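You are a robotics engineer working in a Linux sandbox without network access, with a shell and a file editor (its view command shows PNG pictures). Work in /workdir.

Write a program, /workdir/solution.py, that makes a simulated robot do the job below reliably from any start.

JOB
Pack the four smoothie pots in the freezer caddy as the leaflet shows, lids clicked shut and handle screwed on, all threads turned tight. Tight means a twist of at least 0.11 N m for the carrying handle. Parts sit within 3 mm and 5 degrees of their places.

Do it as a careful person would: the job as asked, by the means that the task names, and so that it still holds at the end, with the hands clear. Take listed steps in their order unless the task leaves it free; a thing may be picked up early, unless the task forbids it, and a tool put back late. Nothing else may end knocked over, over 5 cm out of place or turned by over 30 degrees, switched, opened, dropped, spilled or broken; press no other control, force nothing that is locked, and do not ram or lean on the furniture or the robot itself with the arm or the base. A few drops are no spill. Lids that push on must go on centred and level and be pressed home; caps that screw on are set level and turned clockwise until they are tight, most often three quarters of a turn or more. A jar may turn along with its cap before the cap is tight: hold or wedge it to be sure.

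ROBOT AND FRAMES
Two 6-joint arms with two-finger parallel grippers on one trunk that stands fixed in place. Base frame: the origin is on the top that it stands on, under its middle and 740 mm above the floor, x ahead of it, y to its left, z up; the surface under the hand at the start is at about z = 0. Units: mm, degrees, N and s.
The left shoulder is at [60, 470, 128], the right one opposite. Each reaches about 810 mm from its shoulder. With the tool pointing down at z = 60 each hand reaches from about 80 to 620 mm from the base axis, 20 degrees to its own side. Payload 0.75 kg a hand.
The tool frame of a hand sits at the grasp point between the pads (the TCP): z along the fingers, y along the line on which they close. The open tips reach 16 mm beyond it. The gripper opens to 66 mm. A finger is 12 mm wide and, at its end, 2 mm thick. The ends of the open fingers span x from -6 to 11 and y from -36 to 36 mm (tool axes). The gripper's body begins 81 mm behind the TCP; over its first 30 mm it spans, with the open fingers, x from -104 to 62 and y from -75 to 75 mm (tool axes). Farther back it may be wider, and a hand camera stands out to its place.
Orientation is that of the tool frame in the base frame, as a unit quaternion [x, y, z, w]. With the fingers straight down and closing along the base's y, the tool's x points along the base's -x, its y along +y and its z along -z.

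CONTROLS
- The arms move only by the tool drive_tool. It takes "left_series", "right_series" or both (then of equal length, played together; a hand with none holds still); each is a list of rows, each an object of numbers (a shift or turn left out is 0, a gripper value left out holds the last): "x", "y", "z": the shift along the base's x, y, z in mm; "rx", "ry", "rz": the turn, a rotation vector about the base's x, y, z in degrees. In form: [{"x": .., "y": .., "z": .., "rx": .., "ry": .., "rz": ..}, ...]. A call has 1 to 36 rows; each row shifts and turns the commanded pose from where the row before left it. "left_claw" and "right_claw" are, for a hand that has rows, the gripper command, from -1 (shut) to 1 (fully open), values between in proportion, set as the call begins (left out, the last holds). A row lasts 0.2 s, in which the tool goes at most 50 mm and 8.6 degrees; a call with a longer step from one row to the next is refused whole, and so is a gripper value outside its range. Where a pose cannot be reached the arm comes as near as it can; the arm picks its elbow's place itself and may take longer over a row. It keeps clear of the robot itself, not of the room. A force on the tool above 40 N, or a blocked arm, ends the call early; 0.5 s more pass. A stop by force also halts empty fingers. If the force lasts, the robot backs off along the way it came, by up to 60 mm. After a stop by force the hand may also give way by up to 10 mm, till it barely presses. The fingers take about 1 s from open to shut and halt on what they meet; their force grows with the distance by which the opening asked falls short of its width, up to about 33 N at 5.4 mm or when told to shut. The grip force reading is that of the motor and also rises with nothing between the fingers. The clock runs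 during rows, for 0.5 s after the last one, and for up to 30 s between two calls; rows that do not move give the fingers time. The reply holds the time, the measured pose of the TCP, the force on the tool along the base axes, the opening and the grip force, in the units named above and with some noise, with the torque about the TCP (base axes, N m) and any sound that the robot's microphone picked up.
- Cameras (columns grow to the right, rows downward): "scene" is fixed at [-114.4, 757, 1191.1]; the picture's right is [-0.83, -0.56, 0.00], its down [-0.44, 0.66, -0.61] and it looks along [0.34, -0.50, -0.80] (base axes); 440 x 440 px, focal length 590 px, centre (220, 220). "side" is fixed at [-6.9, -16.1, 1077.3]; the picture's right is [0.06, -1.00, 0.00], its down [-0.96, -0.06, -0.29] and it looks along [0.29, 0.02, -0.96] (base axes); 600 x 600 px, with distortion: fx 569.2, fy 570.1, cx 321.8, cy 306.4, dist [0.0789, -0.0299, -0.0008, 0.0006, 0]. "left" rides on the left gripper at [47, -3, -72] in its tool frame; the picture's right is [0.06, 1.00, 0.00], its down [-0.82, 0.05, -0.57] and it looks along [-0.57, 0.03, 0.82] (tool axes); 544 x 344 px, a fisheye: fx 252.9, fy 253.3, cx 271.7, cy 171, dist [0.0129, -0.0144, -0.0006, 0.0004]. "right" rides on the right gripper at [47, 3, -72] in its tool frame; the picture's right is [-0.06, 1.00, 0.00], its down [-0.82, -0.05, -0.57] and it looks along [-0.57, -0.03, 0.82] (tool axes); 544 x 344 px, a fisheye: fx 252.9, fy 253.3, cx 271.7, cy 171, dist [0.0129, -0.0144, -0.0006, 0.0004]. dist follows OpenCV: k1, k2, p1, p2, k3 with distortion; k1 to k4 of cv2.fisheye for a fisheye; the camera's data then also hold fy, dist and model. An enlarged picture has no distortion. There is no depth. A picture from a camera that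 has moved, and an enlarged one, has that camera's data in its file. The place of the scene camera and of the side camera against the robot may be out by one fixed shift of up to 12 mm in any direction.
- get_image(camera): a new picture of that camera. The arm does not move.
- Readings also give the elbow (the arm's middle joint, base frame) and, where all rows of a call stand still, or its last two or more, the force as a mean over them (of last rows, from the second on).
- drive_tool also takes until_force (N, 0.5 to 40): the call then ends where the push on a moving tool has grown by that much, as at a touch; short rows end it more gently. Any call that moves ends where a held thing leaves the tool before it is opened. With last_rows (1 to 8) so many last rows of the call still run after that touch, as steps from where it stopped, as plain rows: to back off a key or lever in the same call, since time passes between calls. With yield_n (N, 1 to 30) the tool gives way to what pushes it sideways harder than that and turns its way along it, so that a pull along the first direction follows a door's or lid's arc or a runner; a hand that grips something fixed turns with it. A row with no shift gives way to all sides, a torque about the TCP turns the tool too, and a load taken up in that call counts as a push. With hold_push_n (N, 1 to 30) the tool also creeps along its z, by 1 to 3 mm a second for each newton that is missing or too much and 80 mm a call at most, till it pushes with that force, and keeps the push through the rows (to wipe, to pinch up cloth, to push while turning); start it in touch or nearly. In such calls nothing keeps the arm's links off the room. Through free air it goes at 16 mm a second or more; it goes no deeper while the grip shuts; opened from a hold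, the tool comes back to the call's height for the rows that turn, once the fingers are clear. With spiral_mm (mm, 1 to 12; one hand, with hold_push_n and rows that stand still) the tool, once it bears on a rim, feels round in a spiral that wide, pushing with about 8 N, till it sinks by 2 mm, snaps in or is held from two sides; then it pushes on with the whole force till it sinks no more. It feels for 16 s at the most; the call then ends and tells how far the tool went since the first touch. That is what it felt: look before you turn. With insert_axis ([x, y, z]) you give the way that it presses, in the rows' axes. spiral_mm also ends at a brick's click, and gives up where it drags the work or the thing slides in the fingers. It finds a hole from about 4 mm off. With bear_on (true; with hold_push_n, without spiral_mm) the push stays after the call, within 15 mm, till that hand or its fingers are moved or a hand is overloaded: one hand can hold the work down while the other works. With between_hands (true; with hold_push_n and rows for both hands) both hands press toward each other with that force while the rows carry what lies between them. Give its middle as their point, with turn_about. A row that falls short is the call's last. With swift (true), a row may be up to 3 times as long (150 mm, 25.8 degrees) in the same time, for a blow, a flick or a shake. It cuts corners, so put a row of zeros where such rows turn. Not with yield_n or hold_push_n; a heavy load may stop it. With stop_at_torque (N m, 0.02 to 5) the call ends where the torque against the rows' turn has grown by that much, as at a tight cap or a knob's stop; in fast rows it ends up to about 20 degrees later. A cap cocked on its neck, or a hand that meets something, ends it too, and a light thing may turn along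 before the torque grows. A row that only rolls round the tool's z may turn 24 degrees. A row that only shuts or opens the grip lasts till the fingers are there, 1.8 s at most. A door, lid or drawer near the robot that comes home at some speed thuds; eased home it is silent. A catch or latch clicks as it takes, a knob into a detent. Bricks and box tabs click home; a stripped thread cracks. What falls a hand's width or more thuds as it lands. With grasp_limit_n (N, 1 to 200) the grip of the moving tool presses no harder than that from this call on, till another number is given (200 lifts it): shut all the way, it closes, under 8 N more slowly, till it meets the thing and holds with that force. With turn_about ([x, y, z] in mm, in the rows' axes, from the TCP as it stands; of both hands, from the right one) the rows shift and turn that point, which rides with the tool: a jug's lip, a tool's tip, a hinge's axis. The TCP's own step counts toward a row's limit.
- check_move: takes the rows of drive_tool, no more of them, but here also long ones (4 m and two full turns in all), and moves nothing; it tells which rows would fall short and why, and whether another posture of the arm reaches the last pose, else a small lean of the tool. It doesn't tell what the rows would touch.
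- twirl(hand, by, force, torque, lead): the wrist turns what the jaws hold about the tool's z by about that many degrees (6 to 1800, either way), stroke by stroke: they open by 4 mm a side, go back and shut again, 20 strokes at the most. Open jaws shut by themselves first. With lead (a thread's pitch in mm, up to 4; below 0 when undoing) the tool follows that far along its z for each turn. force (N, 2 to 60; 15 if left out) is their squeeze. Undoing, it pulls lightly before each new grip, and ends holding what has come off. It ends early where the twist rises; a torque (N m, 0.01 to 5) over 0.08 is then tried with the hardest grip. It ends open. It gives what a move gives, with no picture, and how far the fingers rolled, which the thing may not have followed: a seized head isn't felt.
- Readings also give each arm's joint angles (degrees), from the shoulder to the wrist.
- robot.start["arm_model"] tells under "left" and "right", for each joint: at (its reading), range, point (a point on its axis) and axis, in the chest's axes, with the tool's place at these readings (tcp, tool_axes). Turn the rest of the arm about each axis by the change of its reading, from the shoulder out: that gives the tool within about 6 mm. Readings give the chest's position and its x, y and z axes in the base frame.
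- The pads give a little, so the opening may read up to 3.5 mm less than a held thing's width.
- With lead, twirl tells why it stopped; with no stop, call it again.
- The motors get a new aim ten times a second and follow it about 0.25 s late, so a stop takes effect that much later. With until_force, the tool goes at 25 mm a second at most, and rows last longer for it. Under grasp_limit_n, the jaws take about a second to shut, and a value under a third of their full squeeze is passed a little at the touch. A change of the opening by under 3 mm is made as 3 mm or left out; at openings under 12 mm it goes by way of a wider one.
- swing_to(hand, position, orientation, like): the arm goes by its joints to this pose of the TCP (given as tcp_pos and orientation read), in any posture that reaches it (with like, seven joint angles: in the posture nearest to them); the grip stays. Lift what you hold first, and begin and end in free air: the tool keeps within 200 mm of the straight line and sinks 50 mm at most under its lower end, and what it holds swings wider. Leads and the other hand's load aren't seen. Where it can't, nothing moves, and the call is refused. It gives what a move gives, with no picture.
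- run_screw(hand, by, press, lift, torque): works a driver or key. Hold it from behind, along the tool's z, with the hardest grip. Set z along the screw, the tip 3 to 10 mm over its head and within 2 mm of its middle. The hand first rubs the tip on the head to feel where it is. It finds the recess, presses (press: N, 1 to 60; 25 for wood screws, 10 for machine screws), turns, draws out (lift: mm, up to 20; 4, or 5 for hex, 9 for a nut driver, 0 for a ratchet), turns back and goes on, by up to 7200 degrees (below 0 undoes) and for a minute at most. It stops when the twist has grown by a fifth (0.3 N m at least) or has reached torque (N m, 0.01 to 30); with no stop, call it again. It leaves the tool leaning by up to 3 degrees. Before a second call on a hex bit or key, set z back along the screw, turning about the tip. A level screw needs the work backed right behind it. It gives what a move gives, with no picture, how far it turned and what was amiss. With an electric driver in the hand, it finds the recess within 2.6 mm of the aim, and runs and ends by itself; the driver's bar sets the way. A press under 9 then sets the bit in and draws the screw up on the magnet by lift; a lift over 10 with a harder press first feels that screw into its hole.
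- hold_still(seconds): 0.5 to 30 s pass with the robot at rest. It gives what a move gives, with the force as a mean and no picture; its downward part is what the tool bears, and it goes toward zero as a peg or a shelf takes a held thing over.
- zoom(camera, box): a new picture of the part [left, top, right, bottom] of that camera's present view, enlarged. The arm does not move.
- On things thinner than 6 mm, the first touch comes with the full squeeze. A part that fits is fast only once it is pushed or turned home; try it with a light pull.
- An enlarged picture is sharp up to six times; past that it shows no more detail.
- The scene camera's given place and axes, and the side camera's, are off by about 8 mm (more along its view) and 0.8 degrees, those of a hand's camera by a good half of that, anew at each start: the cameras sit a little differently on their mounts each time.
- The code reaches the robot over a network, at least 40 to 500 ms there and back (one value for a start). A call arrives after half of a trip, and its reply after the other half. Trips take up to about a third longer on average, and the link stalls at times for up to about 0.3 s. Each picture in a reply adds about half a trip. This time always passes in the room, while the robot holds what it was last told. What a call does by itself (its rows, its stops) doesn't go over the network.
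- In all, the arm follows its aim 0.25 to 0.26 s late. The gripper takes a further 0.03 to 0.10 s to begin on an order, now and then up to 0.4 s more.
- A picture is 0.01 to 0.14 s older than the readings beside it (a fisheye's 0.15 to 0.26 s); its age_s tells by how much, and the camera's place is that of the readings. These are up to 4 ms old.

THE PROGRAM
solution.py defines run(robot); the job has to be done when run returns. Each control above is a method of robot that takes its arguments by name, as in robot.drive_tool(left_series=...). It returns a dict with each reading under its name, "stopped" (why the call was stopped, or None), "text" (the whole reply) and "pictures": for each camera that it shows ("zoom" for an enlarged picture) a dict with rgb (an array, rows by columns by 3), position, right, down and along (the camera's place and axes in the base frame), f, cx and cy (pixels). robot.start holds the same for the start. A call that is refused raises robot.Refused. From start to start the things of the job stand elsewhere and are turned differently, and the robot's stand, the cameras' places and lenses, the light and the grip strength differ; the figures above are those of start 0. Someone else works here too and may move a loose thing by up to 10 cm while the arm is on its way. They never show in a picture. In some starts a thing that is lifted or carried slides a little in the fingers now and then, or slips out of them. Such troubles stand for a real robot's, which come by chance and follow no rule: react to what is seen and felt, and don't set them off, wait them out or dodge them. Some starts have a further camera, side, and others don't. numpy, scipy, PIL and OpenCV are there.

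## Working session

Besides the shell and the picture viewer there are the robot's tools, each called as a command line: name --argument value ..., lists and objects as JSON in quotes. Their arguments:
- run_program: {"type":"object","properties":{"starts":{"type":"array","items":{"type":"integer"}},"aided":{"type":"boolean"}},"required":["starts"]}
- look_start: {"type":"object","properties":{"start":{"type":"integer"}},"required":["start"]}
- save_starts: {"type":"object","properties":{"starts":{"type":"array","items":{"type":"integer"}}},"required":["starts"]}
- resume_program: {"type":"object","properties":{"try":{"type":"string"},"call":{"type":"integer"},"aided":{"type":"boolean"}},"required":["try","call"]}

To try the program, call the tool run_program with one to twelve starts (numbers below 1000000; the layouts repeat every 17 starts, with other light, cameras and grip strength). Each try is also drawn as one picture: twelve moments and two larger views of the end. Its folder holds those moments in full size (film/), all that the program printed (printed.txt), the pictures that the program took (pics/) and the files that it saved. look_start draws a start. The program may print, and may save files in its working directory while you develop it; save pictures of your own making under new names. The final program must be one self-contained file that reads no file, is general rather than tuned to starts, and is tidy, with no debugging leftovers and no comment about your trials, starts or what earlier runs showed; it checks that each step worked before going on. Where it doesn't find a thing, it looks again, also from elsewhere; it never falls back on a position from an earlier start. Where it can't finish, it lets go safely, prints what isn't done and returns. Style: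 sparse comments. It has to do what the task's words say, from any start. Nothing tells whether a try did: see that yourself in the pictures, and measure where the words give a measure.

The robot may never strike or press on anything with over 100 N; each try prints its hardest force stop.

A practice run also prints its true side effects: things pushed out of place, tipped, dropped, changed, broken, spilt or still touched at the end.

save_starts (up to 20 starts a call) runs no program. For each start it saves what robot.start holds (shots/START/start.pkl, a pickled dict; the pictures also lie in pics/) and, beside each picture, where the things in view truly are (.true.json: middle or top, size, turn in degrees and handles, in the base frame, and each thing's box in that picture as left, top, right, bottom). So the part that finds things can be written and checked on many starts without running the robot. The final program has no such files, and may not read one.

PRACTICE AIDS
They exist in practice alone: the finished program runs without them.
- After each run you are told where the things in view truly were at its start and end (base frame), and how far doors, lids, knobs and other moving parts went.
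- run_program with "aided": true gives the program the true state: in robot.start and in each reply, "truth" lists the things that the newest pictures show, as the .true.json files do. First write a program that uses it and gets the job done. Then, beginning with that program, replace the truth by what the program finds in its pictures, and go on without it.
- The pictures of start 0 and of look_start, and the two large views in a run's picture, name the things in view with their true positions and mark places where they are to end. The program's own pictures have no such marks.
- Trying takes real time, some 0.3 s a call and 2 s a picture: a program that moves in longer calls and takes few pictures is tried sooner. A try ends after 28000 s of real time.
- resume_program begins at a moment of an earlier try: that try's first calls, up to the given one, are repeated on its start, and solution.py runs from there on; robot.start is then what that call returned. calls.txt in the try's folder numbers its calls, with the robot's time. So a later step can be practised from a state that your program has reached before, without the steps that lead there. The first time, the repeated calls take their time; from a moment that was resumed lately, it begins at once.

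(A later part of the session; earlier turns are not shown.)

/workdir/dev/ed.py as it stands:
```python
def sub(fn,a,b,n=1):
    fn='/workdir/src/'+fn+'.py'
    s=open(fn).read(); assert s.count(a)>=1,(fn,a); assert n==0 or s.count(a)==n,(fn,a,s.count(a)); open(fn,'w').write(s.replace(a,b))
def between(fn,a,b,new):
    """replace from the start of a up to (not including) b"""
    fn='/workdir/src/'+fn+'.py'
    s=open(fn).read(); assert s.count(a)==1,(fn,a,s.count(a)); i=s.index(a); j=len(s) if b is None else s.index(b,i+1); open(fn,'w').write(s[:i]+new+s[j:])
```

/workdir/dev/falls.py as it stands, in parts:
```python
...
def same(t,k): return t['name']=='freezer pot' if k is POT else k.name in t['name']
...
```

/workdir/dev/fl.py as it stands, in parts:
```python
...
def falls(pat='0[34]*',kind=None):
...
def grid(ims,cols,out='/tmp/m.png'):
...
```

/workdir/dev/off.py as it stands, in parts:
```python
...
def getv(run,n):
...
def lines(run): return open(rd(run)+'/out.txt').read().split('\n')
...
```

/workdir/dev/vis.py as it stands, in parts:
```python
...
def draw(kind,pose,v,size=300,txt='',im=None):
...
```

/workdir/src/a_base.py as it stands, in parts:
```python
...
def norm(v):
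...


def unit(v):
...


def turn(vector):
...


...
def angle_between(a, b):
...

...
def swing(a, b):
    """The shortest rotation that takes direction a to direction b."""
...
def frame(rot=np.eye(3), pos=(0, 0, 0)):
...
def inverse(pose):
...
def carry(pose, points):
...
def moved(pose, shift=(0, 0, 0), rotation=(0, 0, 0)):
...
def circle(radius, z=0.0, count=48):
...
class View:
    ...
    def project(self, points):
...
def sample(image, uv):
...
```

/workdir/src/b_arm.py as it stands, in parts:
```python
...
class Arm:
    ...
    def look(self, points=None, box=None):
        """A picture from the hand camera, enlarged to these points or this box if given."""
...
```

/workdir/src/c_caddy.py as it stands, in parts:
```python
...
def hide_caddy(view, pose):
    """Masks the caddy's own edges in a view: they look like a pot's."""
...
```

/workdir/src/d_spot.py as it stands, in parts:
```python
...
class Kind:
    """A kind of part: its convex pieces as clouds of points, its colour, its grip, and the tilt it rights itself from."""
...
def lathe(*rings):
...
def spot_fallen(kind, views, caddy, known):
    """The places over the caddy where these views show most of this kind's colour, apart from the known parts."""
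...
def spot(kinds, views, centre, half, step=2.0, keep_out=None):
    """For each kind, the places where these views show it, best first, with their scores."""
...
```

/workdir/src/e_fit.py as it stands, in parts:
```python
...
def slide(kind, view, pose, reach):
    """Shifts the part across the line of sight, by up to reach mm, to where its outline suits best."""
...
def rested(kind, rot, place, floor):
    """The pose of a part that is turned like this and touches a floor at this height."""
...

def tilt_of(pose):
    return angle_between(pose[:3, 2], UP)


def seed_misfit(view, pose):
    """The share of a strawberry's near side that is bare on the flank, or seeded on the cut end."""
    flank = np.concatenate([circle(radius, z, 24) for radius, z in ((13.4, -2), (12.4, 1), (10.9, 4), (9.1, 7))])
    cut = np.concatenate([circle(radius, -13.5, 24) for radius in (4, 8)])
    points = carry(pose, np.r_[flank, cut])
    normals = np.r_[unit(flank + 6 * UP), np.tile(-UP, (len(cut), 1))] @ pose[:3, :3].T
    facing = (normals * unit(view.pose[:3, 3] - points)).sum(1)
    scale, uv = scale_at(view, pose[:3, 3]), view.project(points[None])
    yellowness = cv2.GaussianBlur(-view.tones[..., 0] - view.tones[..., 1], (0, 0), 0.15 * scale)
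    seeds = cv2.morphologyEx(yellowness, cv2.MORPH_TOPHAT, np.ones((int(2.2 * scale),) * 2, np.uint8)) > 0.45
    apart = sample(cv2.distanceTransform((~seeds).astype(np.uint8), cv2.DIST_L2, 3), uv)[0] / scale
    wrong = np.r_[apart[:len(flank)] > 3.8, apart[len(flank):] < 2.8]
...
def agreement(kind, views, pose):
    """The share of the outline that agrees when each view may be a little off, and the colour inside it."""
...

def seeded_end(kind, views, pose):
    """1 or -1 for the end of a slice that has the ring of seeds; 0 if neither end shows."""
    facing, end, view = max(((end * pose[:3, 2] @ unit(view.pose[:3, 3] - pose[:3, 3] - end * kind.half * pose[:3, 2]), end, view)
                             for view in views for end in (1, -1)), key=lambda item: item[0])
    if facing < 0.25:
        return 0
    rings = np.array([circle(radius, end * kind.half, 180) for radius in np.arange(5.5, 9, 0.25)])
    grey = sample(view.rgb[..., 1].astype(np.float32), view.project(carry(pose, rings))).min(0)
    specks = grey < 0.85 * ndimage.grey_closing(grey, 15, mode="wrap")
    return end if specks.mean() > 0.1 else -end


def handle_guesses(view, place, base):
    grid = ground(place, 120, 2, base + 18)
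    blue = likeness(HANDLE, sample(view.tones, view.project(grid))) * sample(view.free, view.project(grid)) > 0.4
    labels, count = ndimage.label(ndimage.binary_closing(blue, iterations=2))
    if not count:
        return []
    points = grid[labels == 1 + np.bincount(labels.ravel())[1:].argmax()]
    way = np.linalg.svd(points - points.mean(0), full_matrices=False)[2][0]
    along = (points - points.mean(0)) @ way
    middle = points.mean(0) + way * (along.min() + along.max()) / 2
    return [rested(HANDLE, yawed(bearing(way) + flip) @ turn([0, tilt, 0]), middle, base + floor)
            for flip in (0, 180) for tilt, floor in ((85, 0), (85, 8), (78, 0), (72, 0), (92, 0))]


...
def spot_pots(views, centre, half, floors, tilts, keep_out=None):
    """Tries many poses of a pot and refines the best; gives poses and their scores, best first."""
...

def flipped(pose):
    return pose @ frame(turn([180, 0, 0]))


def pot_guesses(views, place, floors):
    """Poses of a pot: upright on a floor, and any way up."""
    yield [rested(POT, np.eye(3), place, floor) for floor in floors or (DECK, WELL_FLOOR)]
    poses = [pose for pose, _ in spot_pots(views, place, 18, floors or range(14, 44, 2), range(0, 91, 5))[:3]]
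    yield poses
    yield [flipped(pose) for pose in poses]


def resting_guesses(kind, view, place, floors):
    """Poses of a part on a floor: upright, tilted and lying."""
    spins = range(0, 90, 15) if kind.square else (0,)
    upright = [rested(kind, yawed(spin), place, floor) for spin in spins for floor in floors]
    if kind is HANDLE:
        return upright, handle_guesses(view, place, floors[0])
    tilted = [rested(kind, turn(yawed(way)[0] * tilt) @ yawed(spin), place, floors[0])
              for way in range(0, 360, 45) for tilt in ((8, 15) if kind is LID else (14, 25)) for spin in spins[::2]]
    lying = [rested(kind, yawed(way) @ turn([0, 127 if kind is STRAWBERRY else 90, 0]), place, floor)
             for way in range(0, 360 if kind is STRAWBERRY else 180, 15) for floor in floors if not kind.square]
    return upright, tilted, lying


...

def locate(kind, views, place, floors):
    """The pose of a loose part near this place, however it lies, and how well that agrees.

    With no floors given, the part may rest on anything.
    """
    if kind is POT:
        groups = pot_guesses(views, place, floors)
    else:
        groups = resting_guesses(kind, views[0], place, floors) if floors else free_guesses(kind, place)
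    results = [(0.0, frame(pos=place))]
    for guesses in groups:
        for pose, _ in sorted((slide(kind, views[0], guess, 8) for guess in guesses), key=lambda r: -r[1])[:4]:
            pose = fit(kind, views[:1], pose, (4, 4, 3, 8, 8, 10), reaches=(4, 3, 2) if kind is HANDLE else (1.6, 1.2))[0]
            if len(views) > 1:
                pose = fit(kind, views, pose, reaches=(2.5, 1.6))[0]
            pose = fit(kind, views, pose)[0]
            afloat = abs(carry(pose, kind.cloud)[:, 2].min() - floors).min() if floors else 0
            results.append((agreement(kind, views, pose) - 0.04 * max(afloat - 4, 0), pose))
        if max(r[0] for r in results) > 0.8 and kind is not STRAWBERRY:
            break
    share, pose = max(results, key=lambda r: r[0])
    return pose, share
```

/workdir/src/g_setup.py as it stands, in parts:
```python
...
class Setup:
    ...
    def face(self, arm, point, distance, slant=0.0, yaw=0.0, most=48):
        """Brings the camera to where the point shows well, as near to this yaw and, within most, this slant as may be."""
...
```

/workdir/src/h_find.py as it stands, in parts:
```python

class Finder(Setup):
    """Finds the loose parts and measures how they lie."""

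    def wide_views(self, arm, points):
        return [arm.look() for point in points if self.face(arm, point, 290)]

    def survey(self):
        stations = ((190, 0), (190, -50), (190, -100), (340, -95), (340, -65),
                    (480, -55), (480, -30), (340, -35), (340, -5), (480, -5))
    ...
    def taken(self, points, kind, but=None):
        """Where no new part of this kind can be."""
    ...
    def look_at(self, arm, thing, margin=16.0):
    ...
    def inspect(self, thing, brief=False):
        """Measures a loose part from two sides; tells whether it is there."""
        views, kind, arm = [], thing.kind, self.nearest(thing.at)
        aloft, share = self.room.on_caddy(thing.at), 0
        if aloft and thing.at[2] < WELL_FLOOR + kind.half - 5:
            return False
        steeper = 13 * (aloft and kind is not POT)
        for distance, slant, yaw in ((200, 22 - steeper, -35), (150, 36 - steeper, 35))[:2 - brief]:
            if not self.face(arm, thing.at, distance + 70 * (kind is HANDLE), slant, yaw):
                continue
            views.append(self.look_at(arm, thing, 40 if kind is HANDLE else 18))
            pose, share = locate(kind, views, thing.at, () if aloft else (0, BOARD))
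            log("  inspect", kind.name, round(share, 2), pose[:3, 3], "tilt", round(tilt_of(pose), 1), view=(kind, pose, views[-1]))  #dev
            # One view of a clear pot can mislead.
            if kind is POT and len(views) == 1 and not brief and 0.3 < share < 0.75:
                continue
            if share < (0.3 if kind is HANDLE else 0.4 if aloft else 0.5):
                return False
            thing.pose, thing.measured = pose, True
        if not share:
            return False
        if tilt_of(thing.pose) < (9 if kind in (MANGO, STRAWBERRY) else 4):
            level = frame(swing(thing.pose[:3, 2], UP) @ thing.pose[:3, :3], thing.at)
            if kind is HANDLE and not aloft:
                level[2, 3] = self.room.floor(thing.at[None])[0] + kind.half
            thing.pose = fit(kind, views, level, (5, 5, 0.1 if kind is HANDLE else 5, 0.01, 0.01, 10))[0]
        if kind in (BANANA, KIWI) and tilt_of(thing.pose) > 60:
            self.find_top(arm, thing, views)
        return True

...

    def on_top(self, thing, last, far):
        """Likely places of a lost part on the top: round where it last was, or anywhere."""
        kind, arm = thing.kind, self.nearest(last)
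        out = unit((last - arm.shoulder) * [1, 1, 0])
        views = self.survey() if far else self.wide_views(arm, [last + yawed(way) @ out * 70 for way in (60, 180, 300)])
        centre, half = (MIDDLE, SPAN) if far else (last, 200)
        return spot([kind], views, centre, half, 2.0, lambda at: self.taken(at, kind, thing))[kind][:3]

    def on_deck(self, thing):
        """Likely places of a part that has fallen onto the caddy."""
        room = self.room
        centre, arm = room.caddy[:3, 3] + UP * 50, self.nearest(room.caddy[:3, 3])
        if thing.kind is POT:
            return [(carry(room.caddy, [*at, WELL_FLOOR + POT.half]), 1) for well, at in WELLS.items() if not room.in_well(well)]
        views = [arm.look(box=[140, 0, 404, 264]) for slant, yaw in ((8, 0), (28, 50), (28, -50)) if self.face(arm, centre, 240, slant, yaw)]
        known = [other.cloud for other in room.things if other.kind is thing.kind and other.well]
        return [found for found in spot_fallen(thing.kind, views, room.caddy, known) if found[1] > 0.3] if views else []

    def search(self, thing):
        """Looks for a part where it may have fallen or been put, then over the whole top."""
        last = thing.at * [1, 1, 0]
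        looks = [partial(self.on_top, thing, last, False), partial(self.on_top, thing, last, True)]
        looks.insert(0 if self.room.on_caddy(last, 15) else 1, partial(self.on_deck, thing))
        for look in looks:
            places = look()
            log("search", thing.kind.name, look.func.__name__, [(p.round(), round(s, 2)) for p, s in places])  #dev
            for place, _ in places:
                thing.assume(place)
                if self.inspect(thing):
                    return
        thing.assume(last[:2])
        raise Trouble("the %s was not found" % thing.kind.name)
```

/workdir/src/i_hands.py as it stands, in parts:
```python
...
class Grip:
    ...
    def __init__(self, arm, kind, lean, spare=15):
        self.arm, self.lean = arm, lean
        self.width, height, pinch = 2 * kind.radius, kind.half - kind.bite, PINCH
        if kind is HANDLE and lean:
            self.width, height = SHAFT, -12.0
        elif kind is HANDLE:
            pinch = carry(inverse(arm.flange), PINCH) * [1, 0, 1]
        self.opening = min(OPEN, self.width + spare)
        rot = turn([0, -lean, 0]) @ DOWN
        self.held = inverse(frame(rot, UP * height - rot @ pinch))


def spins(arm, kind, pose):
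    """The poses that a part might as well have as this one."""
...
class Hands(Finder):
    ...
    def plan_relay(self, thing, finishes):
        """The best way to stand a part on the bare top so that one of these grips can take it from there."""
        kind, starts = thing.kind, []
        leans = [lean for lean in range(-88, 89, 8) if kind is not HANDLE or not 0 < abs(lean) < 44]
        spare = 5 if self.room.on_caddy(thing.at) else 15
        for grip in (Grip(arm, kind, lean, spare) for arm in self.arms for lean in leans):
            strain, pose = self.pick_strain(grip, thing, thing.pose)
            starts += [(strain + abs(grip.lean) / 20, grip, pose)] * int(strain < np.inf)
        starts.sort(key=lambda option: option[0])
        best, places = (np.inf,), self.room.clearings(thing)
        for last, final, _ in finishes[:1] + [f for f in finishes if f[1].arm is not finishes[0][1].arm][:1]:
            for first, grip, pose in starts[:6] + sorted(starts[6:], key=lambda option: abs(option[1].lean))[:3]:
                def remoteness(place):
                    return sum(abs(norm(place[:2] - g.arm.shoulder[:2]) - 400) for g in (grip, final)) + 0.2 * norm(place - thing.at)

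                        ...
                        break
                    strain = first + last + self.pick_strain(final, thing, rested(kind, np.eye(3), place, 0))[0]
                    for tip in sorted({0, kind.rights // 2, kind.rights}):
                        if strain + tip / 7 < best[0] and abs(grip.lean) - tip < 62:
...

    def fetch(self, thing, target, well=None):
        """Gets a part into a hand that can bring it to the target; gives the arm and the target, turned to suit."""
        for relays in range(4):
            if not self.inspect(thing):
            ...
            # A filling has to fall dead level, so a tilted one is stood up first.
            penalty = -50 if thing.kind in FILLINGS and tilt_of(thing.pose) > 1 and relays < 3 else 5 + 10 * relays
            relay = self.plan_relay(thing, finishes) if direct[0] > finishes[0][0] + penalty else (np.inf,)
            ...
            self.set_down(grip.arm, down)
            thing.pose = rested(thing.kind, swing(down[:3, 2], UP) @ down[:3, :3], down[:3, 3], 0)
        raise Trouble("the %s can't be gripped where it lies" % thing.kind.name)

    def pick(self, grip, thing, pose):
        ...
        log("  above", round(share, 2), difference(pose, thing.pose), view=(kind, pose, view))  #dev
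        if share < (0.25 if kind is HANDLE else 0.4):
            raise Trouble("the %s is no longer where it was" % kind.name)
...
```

View /tmp/m.png

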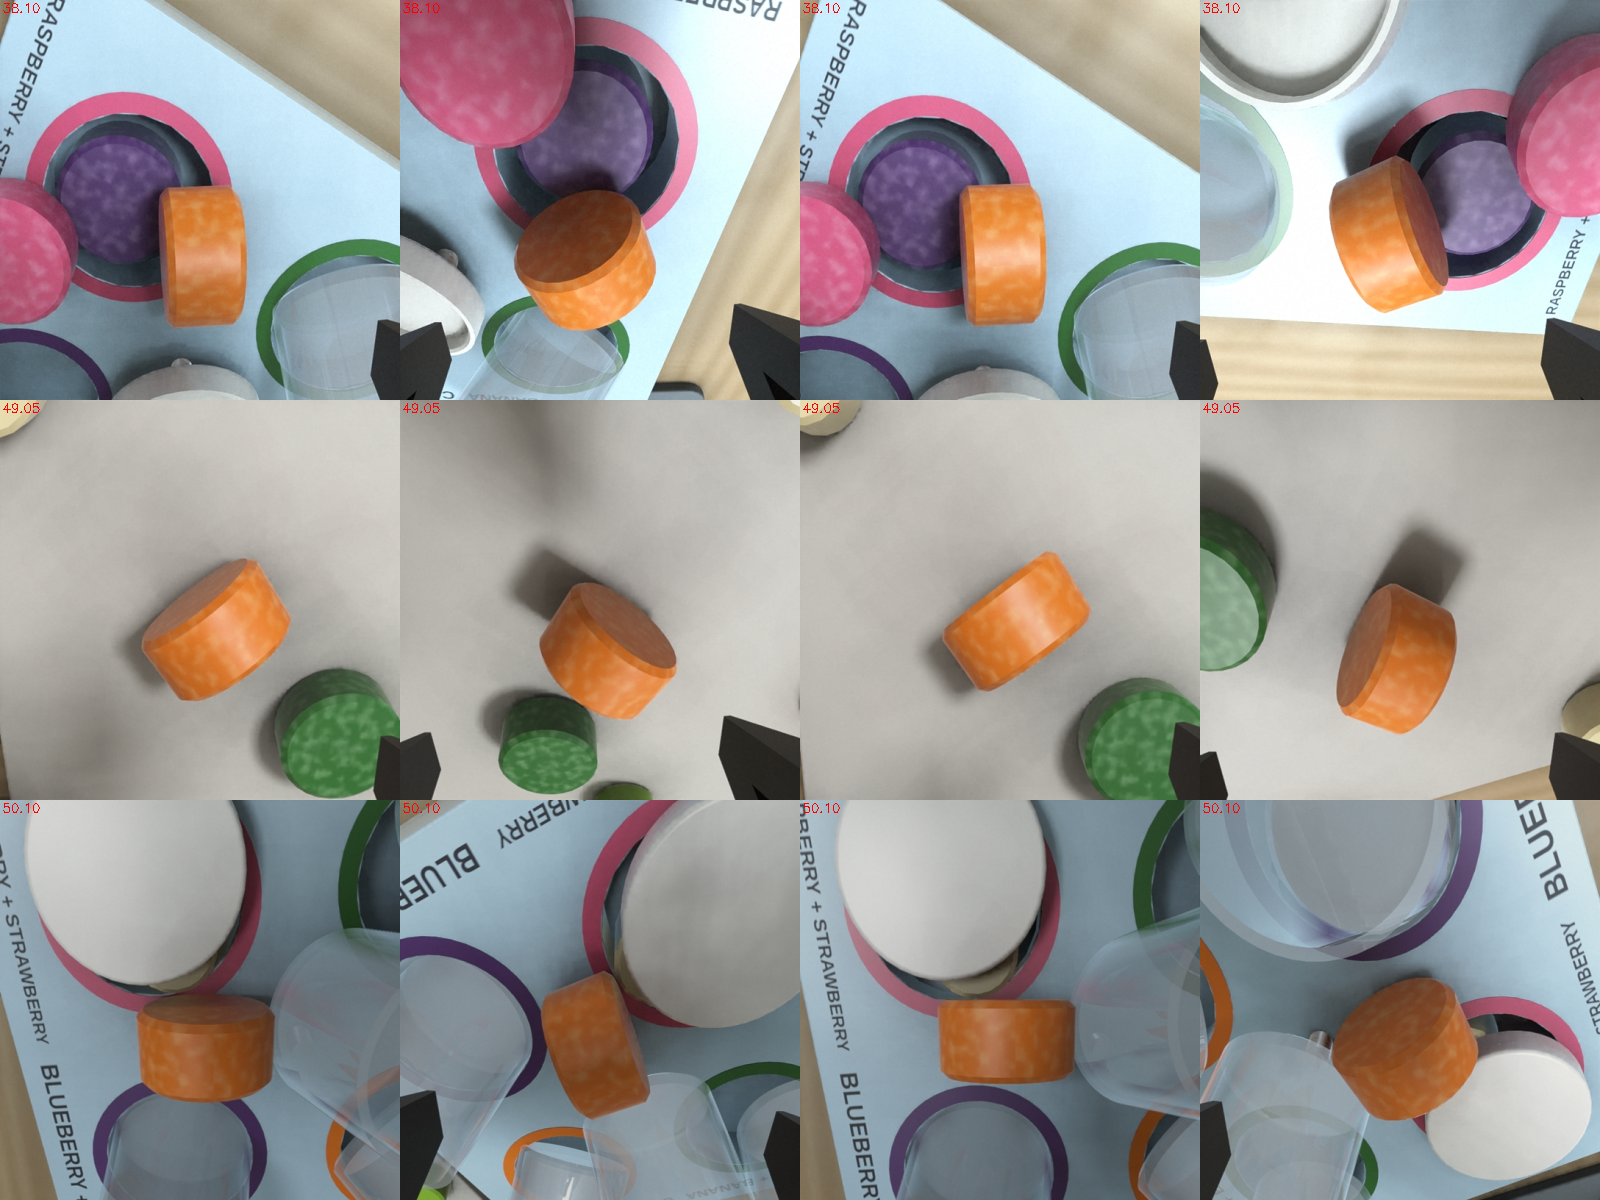

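```bash
cd /workdir/dev && cat > t6.py <<'E'
from fl import *
from scipy.optimize import minimize
DS=[D for D in falls(kind='block') if D['id'] in('49.05','38.10','50.10','39.05','48.04','49.06','50.06')]
def K(x,k): return Kind('b',[lathe((x[0],-x[6]),(x[1],x[2]),(x[3],x[4]),(x[5],x[6]))],k.colour)
x0=np.array([19,20.6,-9,18.9,9.3,17.3,11.05])
P0=[]
for D in DS:
    k=K(x0,D['k']); c=np.array(D['truth']['centre'],float); V=D['close'][:2]
    p,s=locate(k,V,c,() if c[2]>40 else (0,8))
    a=[fit(k,V,q)[0] for q in (p,flipped(p))]; sh=[agreement(k,V,q) for q in a]
    print(D['id'],D['truth']['tilt'],[(round(tilt_of(q),1),round(s,2)) for q,s in zip(a,sh)],'old %.2f'%locate(D['k'],V,c,() if c[2]>40 else (0,8))[1])
    P0.append(min(a,key=lambda q:abs(tilt_of(q)-D['truth']['tilt'])))
def res(x):
    out=[]
    for D,p in zip(DS,P0):
        k=K(x,D['k']); k.rough=.2
        for v in D['close'][:4]:
            out.append(fit(k,[v],p,(.5,.5,.5,1,1,1),reaches=(1,.6))[1])
    return -np.mean(out)
print(res(x0))
r=minimize(res,x0,method='Nelder-Mead',options=dict(maxfev=260,initial_simplex=np.r_[x0[None],x0+np.diag([.6,.3,.7,.4,.7,.6,.1])])); print(r.x,r.fun)
E
python t6.py
```

```text
38.10 96 [(np.float64(84.2), 0.61), (np.float64(95.7), 0.6)] old 0.81
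39.05 0 [(np.float64(4.6), 0.58), (np.float64(177.0), 0.47)] old 0.84
48.04 0 [(np.float64(6.1), 0.59), (np.float64(174.8), 0.43)] old 0.82
49.05 96 [(np.float64(84.6), 0.67), (np.float64(95.8), 0.7)] old 0.87
49.06 0 [(np.float64(4.8), 0.61), (np.float64(173.6), 0.48)] old 0.92
50.06 0 [(np.float64(6.0), 0.64), (np.float64(175.6), 0.47)] old 0.83
50.10 96 [(np.float64(85.1), 0.68), (np.float64(95.8), 0.56)] old 0.87
-0.5623294084030813
[18.5  20.48 -8.6  19.2  10.08 17.92 10.94] -0.6468734941820626
```

```bash
cd /workdir/dev && cat > pairs.py <<'E'
from fl import *
import re
def pairs(word,runs='038_*',lo=0.6):
    for d in sorted(glob.glob('/workdir/runs/'+runs)):
        run=(int(d.split('/')[-1][:3]),int(d.split('start')[1])); L=lines(run)
        for a,b in zip(L,L[1:]):
            m,n=[re.search(r'inspect (\w* ?%s) ([\d.]+).*tilt ([\d.]+) #(\d+)'%word,l) for l in(a,b)]
            if m and n and float(n[2])>lo and float(m[2])>lo:
                k,p,v=getv(run,int(n[4])); yield run,int(n[4]),k,p,[getv(run,int(m[4]))[2],v]
E
cat > t6.py <<'E'
from pairs import *
out=[]
for run,n,k,p,V in pairs('block'):
    a=[fit(k,V,q)[0] for q in (p,flipped(p))]; sh=[agreement(k,V,q) for q in a]
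    out.append(sh[0]-sh[1])
    if tilt_of(p)>5 or out[-1]<.05: print(run,n,k.name,np.round(sh,2),[round(tilt_of(q),1) for q in a])
print(np.sort(out).round(2))
for D in falls(kind='block'):
    k=D['k']; c=np.array(D['truth']['centre'],float); V=D['close'][:2]
    p,s=locate(k,V,c,() if abs(carry(inverse(D['caddy']),c)[:2]).max()<95 else (0,8))
    a=[fit(k,V,q)[0] for q in (p,flipped(p))]; sh=[agreement(k,V,q) for q in a]
    print(D['id'],D['truth']['tilt'],[(round(tilt_of(q)),round(s,2)) for q,s in zip(a,sh)])
E
python t6.py
```

```text
(38, 27) 48 spinach block [0.91 0.91] [np.float64(0.3), np.float64(179.7)]
(38, 27) 56 carrot block [0.94 0.93] [np.float64(0.4), np.float64(179.6)]
(38, 27) 64 raspberry block [0.73 0.75] [np.float64(16.0), np.float64(163.9)]
(38, 27) 69 raspberry block [0.93 0.93] [np.float64(0.1), np.float64(180.0)]
(38, 27) 78 blueberry block [0.91 0.9 ] [np.float64(0.4), np.float64(179.7)]
(38, 28) 48 spinach block [0.89 0.89] [np.float64(0.8), np.float64(179.3)]
(38, 28) 59 carrot block [0.88 0.88] [np.float64(0.4), np.float64(179.6)]
(38, 28) 69 raspberry block [0.94 0.94] [np.float64(0.1), np.float64(179.8)]
(38, 28) 82 blueberry block [0.88 0.81] [np.float64(19.5), np.float64(160.5)]
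(38, 28) 87 blueberry block [0.94 0.93] [np.float64(0.7), np.float64(179.3)]
(38, 29) 39 spinach block [0.92 0.92] [np.float64(0.1), np.float64(179.9)]
(38, 29) 47 carrot block [0.94 0.93] [np.float64(0.2), np.float64(179.9)]
(38, 29) 56 raspberry block [0.92 0.91] [np.float64(22.2), np.float64(157.7)]
(38, 29) 61 raspberry block [0.88 0.88] [np.float64(0.7), np.float64(179.1)]
(38, 29) 69 blueberry block [0.94 0.92] [np.float64(19.1), np.float64(161.3)]
(38, 29) 74 blueberry block [0.9 0.9] [np.float64(0.6), np.float64(179.4)]
(38, 30) 41 spinach block [0.9  0.89] [np.float64(24.4), np.float64(155.6)]
(38, 30) 46 spinach block [0.93 0.93] [np.float64(0.3), np.float64(179.6)]
(38, 30) 51 spinach block [0.93 0.93] [np.float64(0.2), np.float64(179.8)]
(38, 30) 61 carrot block [0.89 0.89] [np.float64(0.3), np.float64(179.7)]
(38, 30) 69 raspberry block [0.93 0.93] [np.float64(0.4), np.float64(179.5)]
(38, 30) 80 blueberry block [0.94 0.94] [np.float64(0.2), np.float64(179.9)]
(38, 35) 56 spinach block [0.92 0.92] [np.float64(0.3), np.float64(179.7)]
(38, 35) 64 carrot block [0.92 0.92] [np.float64(0.4), np.float64(179.6)]
(38, 35) 74 raspberry block [0.93 0.93] [np.float64(0.4), np.float64(179.6)]
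(38, 35) 83 blueberry block [0.94 0.94] [np.float64(0.2), np.float64(179.8)]
(38, 36) 40 spinach block [0.91 0.9 ] [np.float64(0.5), np.float64(179.4)]
(38, 36) 48 carrot block [0.78 0.77] [np.float64(19.8), np.float64(160.5)]
(38, 36) 53 carrot block [0.91 0.92] [np.float64(0.3), np.float64(179.6)]
(38, 36) 63 raspberry block [0.93 0.93] [np.float64(0.2), np.float64(179.9)]
(38, 36) 71 blueberry block [0.86 0.86] [np.float64(0.9), np.float64(179.1)]
(38, 37) 40 spinach block [0.75 0.74] [np.float64(1.6), np.float64(178.6)]
(38, 37) 49 carrot block [0.81 0.82] [np.float64(22.7), np.float64(157.1)]
(38, 37) 54 carrot block [0.9  0.89] [np.float64(0.4), np.float64(179.5)]
(38, 37) 66 raspberry block [0.92 0.92] [np.float64(0.6), np.float64(179.5)]
(38, 37) 74 blueberry block [0.8 0.8] [np.float64(1.4), np.float64(178.7)]
(38, 6) 41 spinach block [0.82 0.82] [np.float64(21.3), np.float64(159.0)]
(38, 6) 46 spinach block [0.95 0.94] [np.float64(0.1), np.float64(179.9)]
(38, 6) 56 carrot block [0.89 0.88] [np.float64(0.7), np.float64(179.3)]
(38, 6) 65 raspberry block [0.94 0.94] [np.float64(0.5), np.float64(179.4)]
(38, 6) 73 blueberry block [0.79 0.79] [np.float64(18.7), np.float64(161.4)]
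(38, 6) 78 blueberry block [0.92 0.92] [np.float64(0.6), np.float64(179.4)]
[-0.01 -0.01 -0.01 -0.   -0.   -0.   -0.   -0.   -0.   -0.   -0.   -0.   -0.    0.    0.    0.    0.    0.    0.    0.    0.    0.    0.    0.    0.    0.    0.    0.    0.    0.    0.    0.01  0.01
  0.01  0.01  0.01  0.01  0.01  0.01  0.01  0.01  0.06]
38.04 0 [(47, 0.45), (134, 0.44)]
38.05 0 [(1, 0.81), (179, 0.8)]
38.10 96 [(84, 0.81), (96, 0.76)]
39.05 0 [(1, 0.83), (179, 0.83)]
39.11 0 [(1, 0.73), (179, 0.72)]
43.10 0 [(1, 0.86), (179, 0.85)]
48.04 0 [(1, 0.82), (179, 0.82)]
49.05 96 [(84, 0.87), (96, 0.85)]
49.06 0 [(0, 0.91), (180, 0.92)]
50.06 0 [(1, 0.83), (179, 0.82)]
50.10 96 [(85, 0.87), (96, 0.81)]
```

```bash
cd /workdir/dev && cat > t6.py <<'E'
from pairs import *
def specks(kind,view,pose,end=1):
    rings = np.array([circle(radius, end * kind.half, 180) for radius in np.arange(5.5, 9, 0.25)])
    grey = sample(view.rgb[..., 1].astype(np.float32), view.project(carry(pose, rings))).min(0)
    return (grey < 0.85 * ndimage.grey_closing(grey, 15, mode="wrap")).mean()
for w in('kiwi','banana'):
    print(w,np.sort([max(specks(k,v,p) for v in V) for run,n,k,p,V in pairs(w,'03[4-8]_*') if tilt_of(p)<30]).round(2))
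ims=[]
for D in falls(kind='kiwi,banana,lid'):
    k=D['k']; c=np.array(D['truth']['centre'],float); V=D['close'][:2]
    p,s=locate(k,V,c,() if abs(carry(inverse(D['caddy']),c)[:2]).max()<95 else (0,8))
    print(D['id'],k.name,D['truth']['tilt'],round(tilt_of(p)),'%.2f'%s,(p[:3,3]-c).round(),k is not LID and [round(specks(k,v,p),2) for v in V])
    if D['id'] in('50.04','39.06','49.07','50.09','50.11','38.09','43.09','49.04'): ims+=[cv2.resize(draw(k,p,v,None),(320,320)) for v in V]
grid(ims,4)
E
python t6.py
```

```text
kiwi [0.46 0.47 0.47 0.47 0.47 0.47 0.47 0.47]
banana [0.49 0.5  0.5  0.51 0.51 0.51 0.51 0.52 0.52]
38.07 kiwi 0 1 0.84 [ 2. -0.  1.] [np.float64(0.46), np.float64(0.47)]
38.08 lid 0 1 0.92 [ 7. -1. -0.] False
38.09 lid 91 91 0.92 [ 5. -1.  0.] False
39.06 lid 180 3 0.40 [ 5. -2.  5.] False
39.07 banana 90 90 0.79 [ 3.  1. -1.] [np.float64(0.0), np.float64(0.0)]
39.08 kiwi 0 2 0.83 [4. 3. 2.] [np.float64(0.47), np.float64(0.45)]
43.09 lid 26 26 0.82 [ 5. -4.  1.] False
49.04 lid 0 1 0.91 [ 3. -1. -0.] False
49.07 lid 180 0 0.90 [ 3. -0.  1.] False
49.11 kiwi 0 1 0.87 [ 3. -0. -0.] [np.float64(0.47), np.float64(0.45)]
50.04 kiwi 180 1 0.74 [5. 2. 0.] [np.float64(0.0), np.float64(0.0)]
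50.07 banana 0 1 0.75 [4. 1. 0.] [np.float64(0.49), np.float64(0.49)]
50.08 lid 2 3 0.79 [ 4.  2. -0.] False
50.09 lid 168 4 0.45 [ 1.  3. -2.] False
50.11 lid 148 5 0.43 [ 5.  0. -8.] False
```

View /tmp/m.png

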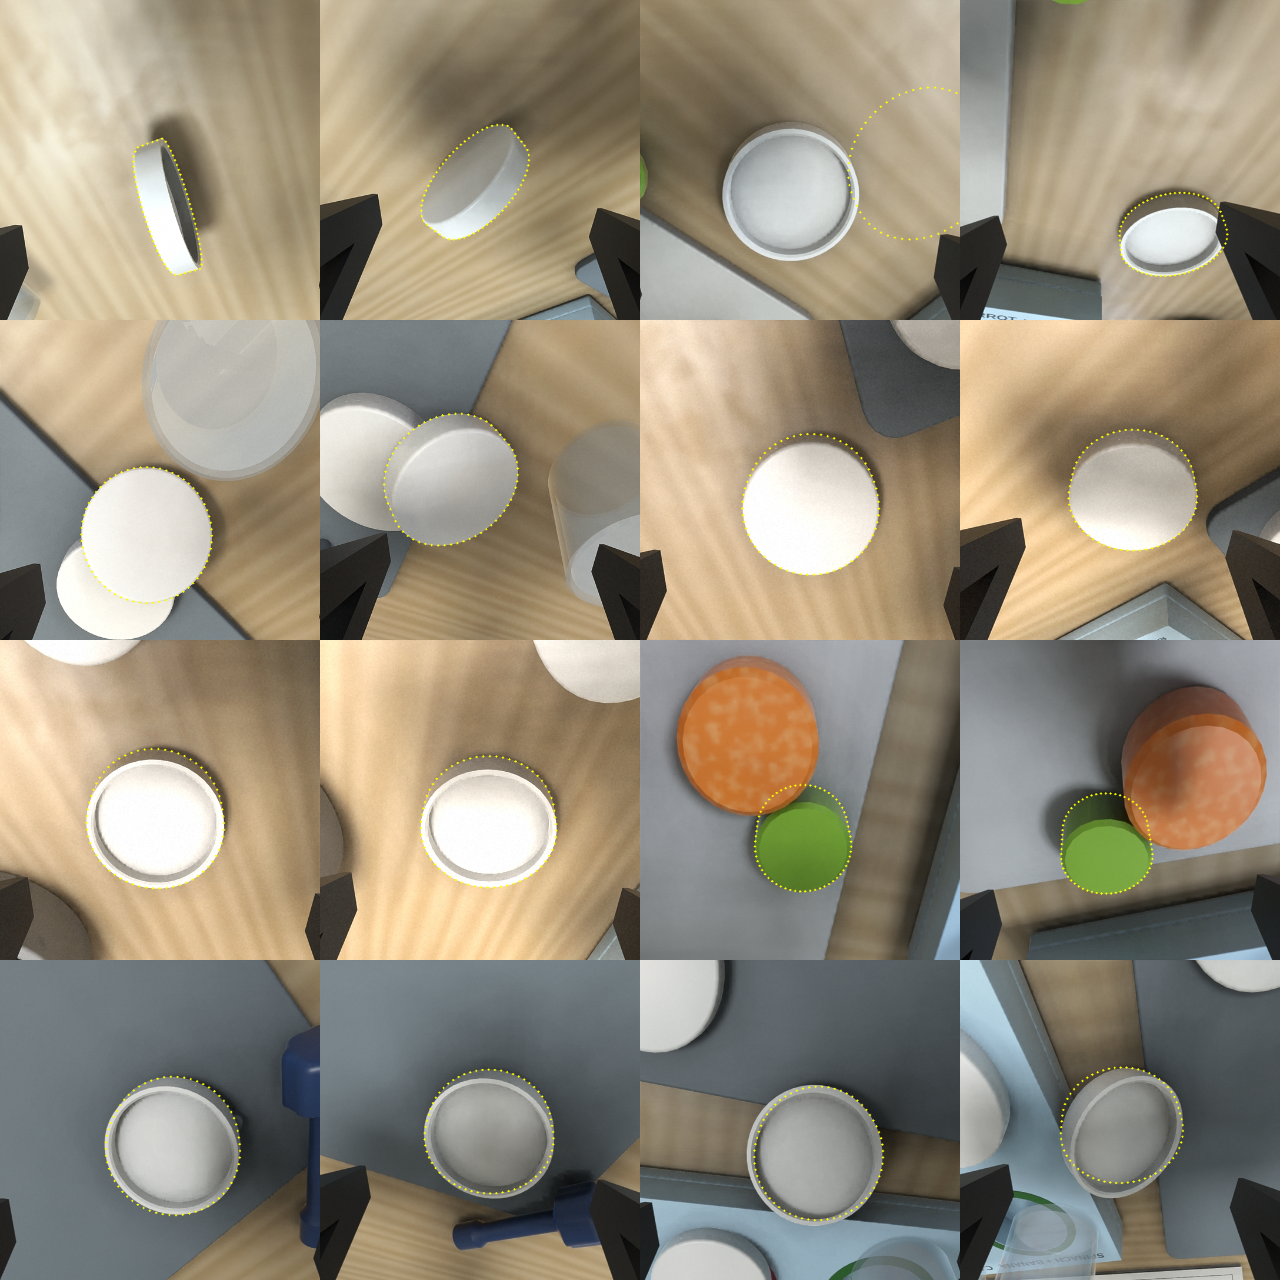

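```bash
cd /workdir/dev && python - <<'E'
from ed import *
between('e_fit','def seeded_end(','def handle_guesses','''def top_end(kind, views, pose):
    """1 or -1 for the end that has a slice's seeds or a lid's closed top; 0 if neither end shows."""
    facing, end, view = max(((end * pose[:3, 2] @ unit(view.pose[:3, 3] - pose[:3, 3] - end * kind.half * pose[:3, 2]), end, view)
                             for view in views for end in (1, -1)), key=lambda item: item[0])
    if facing < (0.4 if kind is LID else 0.25):
        return 0
    radii = np.arange(23, 27.6, 0.5) if kind is LID else np.arange(5.5, 9, 0.25)
    uv = view.project(carry(pose, [circle(radius, end * kind.half, 180) for radius in radii]))
    grey = sample(cv2.blur(view.rgb[..., 1].astype(np.float32), (3, 3) if kind is LID else (1, 1)), uv)
    if kind is LID:
        log("  hollow", np.percentile(np.ptp(grey, axis=0) / grey.max(0), 50))  #dev
        return end if np.median(np.ptp(grey, axis=0) / grey.max(0)) < 0.06 else -end
    specks = grey.min(0) < 0.85 * ndimage.grey_closing(grey.min(0), 15, mode="wrap")
    return end if specks.mean() > 0.1 else -end


''')
sub('e_fit','''floors[0])
              for way in range(0, 360, 45) for tilt in ((8, 15) if kind is LID else (14, 25)) for spin in spins[::2]]''','''floor) for floor in floors
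              for way in range(0, 360, 45) for tilt in ((10, 22, 36) if kind is LID else (14, 28)) for spin in spins[::2]]''')
sub('e_fit','''            if len(views) > 1:
                pose = fit(kind, views, pose, reaches=(2.5, 1.6))[0]
            pose = fit(kind, views, pose)[0]
            afloat = abs(carry(pose, kind.cloud)[:, 2].min() - floors).min() if floors else 0
            results.append((agreement(kind, views, pose) - 0.04 * max(afloat - 4, 0), pose))
''','''            for pose in [pose] + [crossed(kind, views[0], other, pose) for other in views[1:2]]:
                if len(views) > 1:
                    pose = fit(kind, views, pose, reaches=(2.5, 1.6))[0]
                pose = fit(kind, views, pose)[0]
                afloat = abs(carry(pose, kind.cloud)[:, 2].min() - floors).min() if floors else 0
                results.append((agreement(kind, views, pose) - min(0.04 * max(afloat - 4, 0), 0.2), pose))
                if results[-1][0] > 0.8:
                    break
''')
sub('e_fit','''def locate(''','''def crossed(kind, view, other, pose):
    """The pose, moved along one view's line of sight to where the other view shows the part."""
    ray = unit(pose[:3, 3] - view.pose[:3, 3])
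    seen = slide(kind, other, pose, 10)[0][:3, 3]
    both = np.c_[ray, unit(seen - other.pose[:3, 3])]
    return moved(pose, ray * np.clip(np.linalg.lstsq(both, seen - pose[:3, 3], rcond=None)[0][0], -25, 25))


def locate(''')
E
cat > t6.py <<'E'
from pairs import *
H=[]
C.log=lambda *a,**k:H.append(round(float(a[1]),2))
for run,n,k,p,V in pairs('lid','03[4-8]_*'): top_end(k,V,p)
print(sorted(H))
for D in falls(kind='lid,block,kiwi,banana'):
    k=D['k']; c=np.array(D['truth']['centre'],float); V=D['close'][:2]; H.clear(); t0=time.time()
    fl=() if abs(carry(inverse(D['caddy']),c)[:2]).max()<95 else (0,8)
    p1,s1=locate(k,V[:1],c*[1,1,1 if not fl else 0]+(6+k.half)*UP*bool(fl),fl)
    p,s=locate(k,V,p1[:3,3],fl)
    print(D['id'],k.name,D['truth']['tilt'],'| %.2f'%s1,round(tilt_of(p1)),'|',round(tilt_of(p)),'%.2f'%s,(p[:3,3]-c).round(),k in(LID,KIWI,BANANA) and top_end(k,V,p),H,'%.1f'%(time.time()-t0))
E
python t6.py
```

```text
[0.0, 0.01, 0.01, 0.01, 0.01, 0.01, 0.01, 0.01, 0.01, 0.01, 0.01, 0.01, 0.01, 0.01, 0.01, 0.01, 0.01, 0.01, 0.01, 0.02, 0.02, 0.02, 0.02, 0.02, 0.02, 0.02, 0.02, 0.02, 0.02, 0.02, 0.02, 0.03, 0.03, 0.03, 0.04, 0.04, 0.04, 0.04, 0.04, 0.04, 0.04]
38.04 blueberry block 0 | 0.59 59 | 0 0.61 [ 4. -1.  1.] False [] 0.9
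38.05 raspberry block 0 | 0.90 0 | 1 0.82 [ 4. -1.  1.] False [] 0.2
38.07 kiwi 0 | 0.92 1 | 2 0.81 [ 2. -0.  1.] 1 [] 0.1
38.08 lid 0 | 0.98 0 | 1 0.92 [ 7. -1. -0.] 1 [0.01] 0.1
38.09 lid 91 | 0.92 91 | 91 0.91 [ 5. -1.  0.] 0 [] 0.7
38.10 carrot block 96 | 0.87 85 | 84 0.83 [ 5. -1. -1.] False [] 0.9
39.05 carrot block 0 | 0.95 0 | 1 0.84 [4. 2. 1.] False [] 0.1
39.06 lid 180 | 0.00 0 | 2 0.41 [ 5. -2.  4.] -1 [nan] 0.6
39.07 banana 90 | 0.98 89 | 90 0.79 [ 3.  2. -1.] 0 [] 0.8
39.08 kiwi 0 | 0.92 1 | 1 0.85 [4. 3. 2.] 1 [] 0.1
39.11 blueberry block 0 | 0.92 1 | 1 0.73 [3. 3. 1.] False [] 0.6
43.09 lid 26 | 0.80 26 | 26 0.84 [ 5. -4.  1.] 1 [0.01] 0.3
43.10 spinach block 0 | 0.93 1 | 1 0.84 [-0. -3.  0.] False [] 0.2
48.04 carrot block 0 | 0.92 1 | 1 0.81 [ 2. -1.  2.] False [] 0.1
49.04 lid 0 | 0.89 0 | 1 0.90 [ 3. -1. -0.] 1 [0.01] 0.1
49.05 carrot block 96 | 0.91 85 | 84 0.86 [ 1.  0. -0.] False [] 0.7
49.06 spinach block 0 | 0.93 0 | 0 0.93 [ 0.  0. -0.] False [] 0.1
49.07 lid 180 | 0.86 0 | 0 0.89 [ 3. -0.  1.] -1 [0.27] 0.1
49.11 kiwi 0 | 0.92 0 | 1 0.87 [ 3. -0. -0.] 1 [] 0.2
50.04 kiwi 180 | 0.84 2 | 1 0.76 [5. 2. 0.] -1 [] 0.6
50.06 raspberry block 0 | 0.94 0 | 1 0.82 [ 6.  2. -0.] False [] 0.1
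50.07 banana 0 | 0.89 0 | 1 0.76 [4. 1. 0.] 1 [] 0.8
50.08 lid 2 | 0.74 3 | 3 0.79 [ 4.  2. -0.] 1 [0.01] 0.9
50.09 lid 168 | 0.99 12 | 12 0.90 [-0.  3.  0.] -1 [0.31] 0.3
50.10 carrot block 96 | 0.91 85 | 85 0.87 [ 4.  1. -1.] False [] 0.9
50.11 lid 148 | 0.99 31 | 31 0.68 [3. 2. 0.] -1 [0.27] 0.7/tmp/core_10583.py:949: RuntimeWarning: invalid value encountered in divide
  log("  hollow", np.percentile(np.ptp(grey, axis=0) / grey.max(0), 50))  #dev
/tmp/core_10583.py:950: RuntimeWarning: invalid value encountered in divide
  return end if np.median(np.ptp(grey, axis=0) / grey.max(0)) < 0.06 else -end
```

```bash
cd /workdir/dev && python - <<'E'
from ed import *
sub('e_fit','''        log("  hollow", np.percentile(np.ptp(grey, axis=0) / grey.max(0), 50))  #dev
        return end if np.median(np.ptp(grey, axis=0) / grey.max(0)) < 0.06 else -end''','''        return end if np.median(np.ptp(grey, axis=0) / (grey.max(0) + 1)) < 0.13 else -end''')
sub('e_fit','''def tilt_of(pose):
    return angle_between(pose[:3, 2], UP)
''','''def tilt_of(pose):
    return angle_between(pose[:3, 2], UP)


def flipped(pose):
    return pose @ frame(turn([180, 0, 0]))


def toppled(kind, pose):
    """Where a part comes to rest that is let go on its edge."""
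    if tilt_of(pose) > np.degrees(np.arctan2(kind.radius, kind.half)):
        return pose
    foot = min(carry(pose, kind.cloud), key=lambda point: point[2])
    return frame(swing(pose[:3, 2], UP), foot) @ frame(pos=-foot) @ pose
''')
sub('e_fit','''def flipped(pose):
    return pose @ frame(turn([180, 0, 0]))


def pot_guesses''','def pot_guesses')
between('h_find','        if kind in (BANANA, KIWI) and tilt_of','    def on_top','''        # A block lies on its edge with the top end a little lower.
        if kind in BLOCKS.values() and 80 < tilt_of(thing.pose) < 90 or kind in (BANANA, KIWI, LID) and self.top_of(arm, thing, views) < 0:
            thing.pose = flipped(thing.pose)
            log("  flipped", tilt_of(thing.pose))  #dev
        return True

    def top_of(self, arm, thing, views):
        """Looks from more sides till it shows which end of a slice or lid is its top."""
        for yaw in (0, -80, 80):
            if not top_end(thing.kind, views, thing.pose) and self.face(arm, thing.at, 160, 45, yaw):
                views.append(self.look_at(arm, thing))
        return top_end(thing.kind, views, thing.pose)

''')
sub('h_find','''        centre, half = (MIDDLE, SPAN) if far else (last, 200)
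        return spot([kind], views, centre, half, 2.0, lambda at: self.taken(at, kind, thing))[kind][:3]
''','''        centre, half = (MIDDLE, SPAN) if far else (last, 200)
        keep_out = partial(self.taken, kind=kind, but=thing)
        if kind is POT:
            return apart(spot_pots(views, centre, half, (0, BOARD), [*range(0, 90, 10)] + [90] * 9, keep_out))
        return spot([kind], views, centre, half, 2.0, keep_out)[kind][:3]
''')
between('h_find','        if thing.kind is POT:\n            return [(carry','    def search','''        views = [arm.look(box=[140, 0, 404, 264]) for slant, yaw in ((8, 0), (28, 50), (28, -50))
                 if self.face(arm, centre, 240, slant, yaw)]
        known = [other for other in room.things if other.kind is thing.kind and other.well]
        if not views:
            return []
        if thing.kind is POT:
            found = spot_pots([hide_caddy(view, room.caddy) for view in views], centre, 130, range(14, 44, 2), range(0, 91, 5),
                              lambda at: np.any([norm((at - other.at)[:, :2]) < 45 for other in known], 0))
            return [(place, score) for place, score in apart(found) if score > 0.26]
        return [found for found in spot_fallen(thing.kind, views, room.caddy, [other.cloud for other in known]) if found[1] > 0.3]

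''')
sub('h_find','''class Finder(Setup):''','''def apart(found):
    """The places of the best three poses that are not just the same."""
    places = []
    for pose, score in found:
        if all(norm(pose[:3, 3] - place) > 25 for place, _ in places):
            places.append((pose[:3, 3], score))
    return places[:3]


class Finder(Setup):''')
sub('h_find','''                if self.inspect(thing):
                    return
        thing.assume''','''                if self.inspect(thing) and not any(norm(thing.at - other.at) < 0.7 * other.kind.half + 0.7 * thing.kind.half
                                                   for other in self.room.things if other is not thing and other.kind is thing.kind):
                    return
        thing.assume''')
sub('i_hands','self.width, height, pinch = 2 * kind.radius, kind.half - kind.bite, PINCH','self.width, height, pinch = 2 * kind.radius, (kind.half - kind.bite) * (abs(lean) < 90), PINCH')
sub('i_hands','''        leans = [lean for lean in range(-88, 89, 8) if kind is not HANDLE or not 0 < abs(lean) < 44]
''','''        leans = [lean for lean in range(-152, 153, 8) if kind is not HANDLE or not 0 < abs(lean) < 44]
        # An upturned part is first brought onto its edge.
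        tips = sorted({0, kind.rights // 2, kind.rights}) + [65, 90] * int(tilt_of(thing.pose) > 110)
''')
sub('i_hands','for tip in sorted({0, kind.rights // 2, kind.rights}):','for tip in tips:')
sub('i_hands','''            thing.pose = rested(thing.kind, swing(down[:3, 2], UP) @ down[:3, :3], down[:3, 3], 0)
''','''            thing.pose = toppled(thing.kind, down)
''')
sub('i_hands','for relays in range(4):','for relays in range(5):')
sub('i_hands','tilt_of(thing.pose) > 1 and relays < 3','tilt_of(thing.pose) > 1 and relays < 4')
sub('i_hands','if share < (0.25 if kind is HANDLE else 0.4):','if share < (0.25 if kind in (HANDLE, POT) else 0.4):')
E
cd ..; grep -H -A9 "left the tool\|does not sit right" runs/03[4-8]_*/out.txt | grep -E "TROUBLE|inspect|search" | cut -c6-150 | grep -v "TROUBLE the pot was" | head -70
```

```text
036_start7/out.txt: 102 TROUBLE the left arm was stopped: stopped in row 6 (left hand): the held thing left the tool; the commanded pose is now t
036_start7/out.txt- 109   inspect pot 0.2 [423.83  59.36  24.65] tilt 92.0 #10
036_start7/out.txt- 115 search pot on_top [(array([433.,  92.]), 1.3), (array([381.,  78.]), 0.44), (array([435., 144.]), 0.43)]
036_start7/out.txt- 117   inspect pot 0.85 [432.73  91.02  37.7 ] tilt 0.2 #11
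036_start7/out.txt- 119   inspect pot 0.84 [432.72  91.04  37.79] tilt 0.2 #12
038_start24/out.txt: 145 TROUBLE the right arm was stopped: stopped in row 3 (right hand): the held thing left the tool; the commanded pose is no
038_start24/out.txt- 153   inspect pot 0.21 [355.39 126.1   40.18] tilt 13.3 #20
038_start24/out.txt- 159 search pot on_top [(array([313., 113.]), 0.46), (array([211., 181.]), 0.44), (array([321., 177.]), 0.44)]
038_start24/out.txt- 161   inspect pot 0.41 [304.83 107.93  38.58] tilt 90.1 #21
038_start24/out.txt- 163   inspect pot 0.22 [207.76 183.38  36.96] tilt 93.1 #22
038_start24/out.txt- 165   inspect pot 0.29 [318.2  174.46  24.47] tilt 90.5 #23
038_start24/out.txt- 165 search pot on_deck [(array([415., -95.,  45.]), 1), (array([337.,   2.,  45.]), 1), (array([328., -86.,  45.]), 1)]
038_start24/out.txt- 168   inspect pot 0.5 [418.57 -94.42  48.9 ] tilt 40.6 #24
038_start24/out.txt- 170   inspect pot 0.32 [423.19 -94.53  55.49] tilt 18.7 #25
038_start25/out.txt: 395 TROUBLE the pot does not sit right in the fingers
038_start25/out.txt- 409   inspect pot 0.91 [468.04 345.45  37.57] tilt 0.1 #57
038_start25/out.txt- 411   inspect pot 0.84 [468.23 345.24  37.25] tilt 0.2 #58
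038_start25/out.txt: 428 TROUBLE the pot does not sit right in the fingers
038_start25/out.txt- 442   inspect pot 0.43 [467.09 349.91  31.  ] tilt 8.9 #64
038_start25/out.txt- 448 search pot on_top [(array([462., 353.]), 1.28), (array([460., 181.]), 0.44), (array([322., 175.]), 0.4)]
038_start25/out.txt- 450   inspect pot 0.91 [461.81 352.88  37.7 ] tilt 0.0 #65
038_start25/out.txt- 452   inspect pot 0.83 [461.8  353.    38.13] tilt 0.1 #66
038_start25/out.txt: 469 TROUBLE the pot does not sit right in the fingers
038_start28/out.txt: 645 TROUBLE the right arm was stopped: stopped in row 4 (right hand): the held thing left the tool; the commanded pose is no
038_start28/out.txt- 656   inspect strawberry 0.93 [ 325.96 -369.56   21.22] tilt 6.8 #126
038_start28/out.txt- 658   inspect strawberry 0.85 [ 326.79 -369.43   20.92] tilt 2.3 #127
038_start30/out.txt: 277 TROUBLE the left arm was stopped: stopped in row 1 (left hand): the held thing left the tool; the commanded pose is now 
038_start30/out.txt- 285   inspect spinach block 0.34 [145.98 -68.29  15.66] tilt 19.6 #49
038_start30/out.txt- 291 search spinach block on_top [(array([142., -71.]), 0.71), (array([228.,  89.]), 0.0), (array([278.,  85.]), 0.0)]
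038_start30/out.txt- 293   inspect spinach block 0.94 [141.31 -71.61  10.81] tilt 0.4 #50
038_start30/out.txt- 295   inspect spinach block 0.92 [141.29 -71.55  11.05] tilt 0.2 #51
038_start30/out.txt: 588 TROUBLE the right arm was stopped: stopped in row 6 (right hand): the held thing left the tool; the commanded pose is no
038_start30/out.txt- 599   inspect strawberry 0.94 [ 293.59 -350.56   21.02] tilt 7.4 #112
038_start30/out.txt- 601   inspect strawberry 0.88 [ 294.22 -350.28   20.8 ] tilt 2.3 #113
038_start6/out.txt: 556 TROUBLE the right arm was stopped: stopped in row 2 (right hand): the held thing left the tool; the commanded pose is now
```

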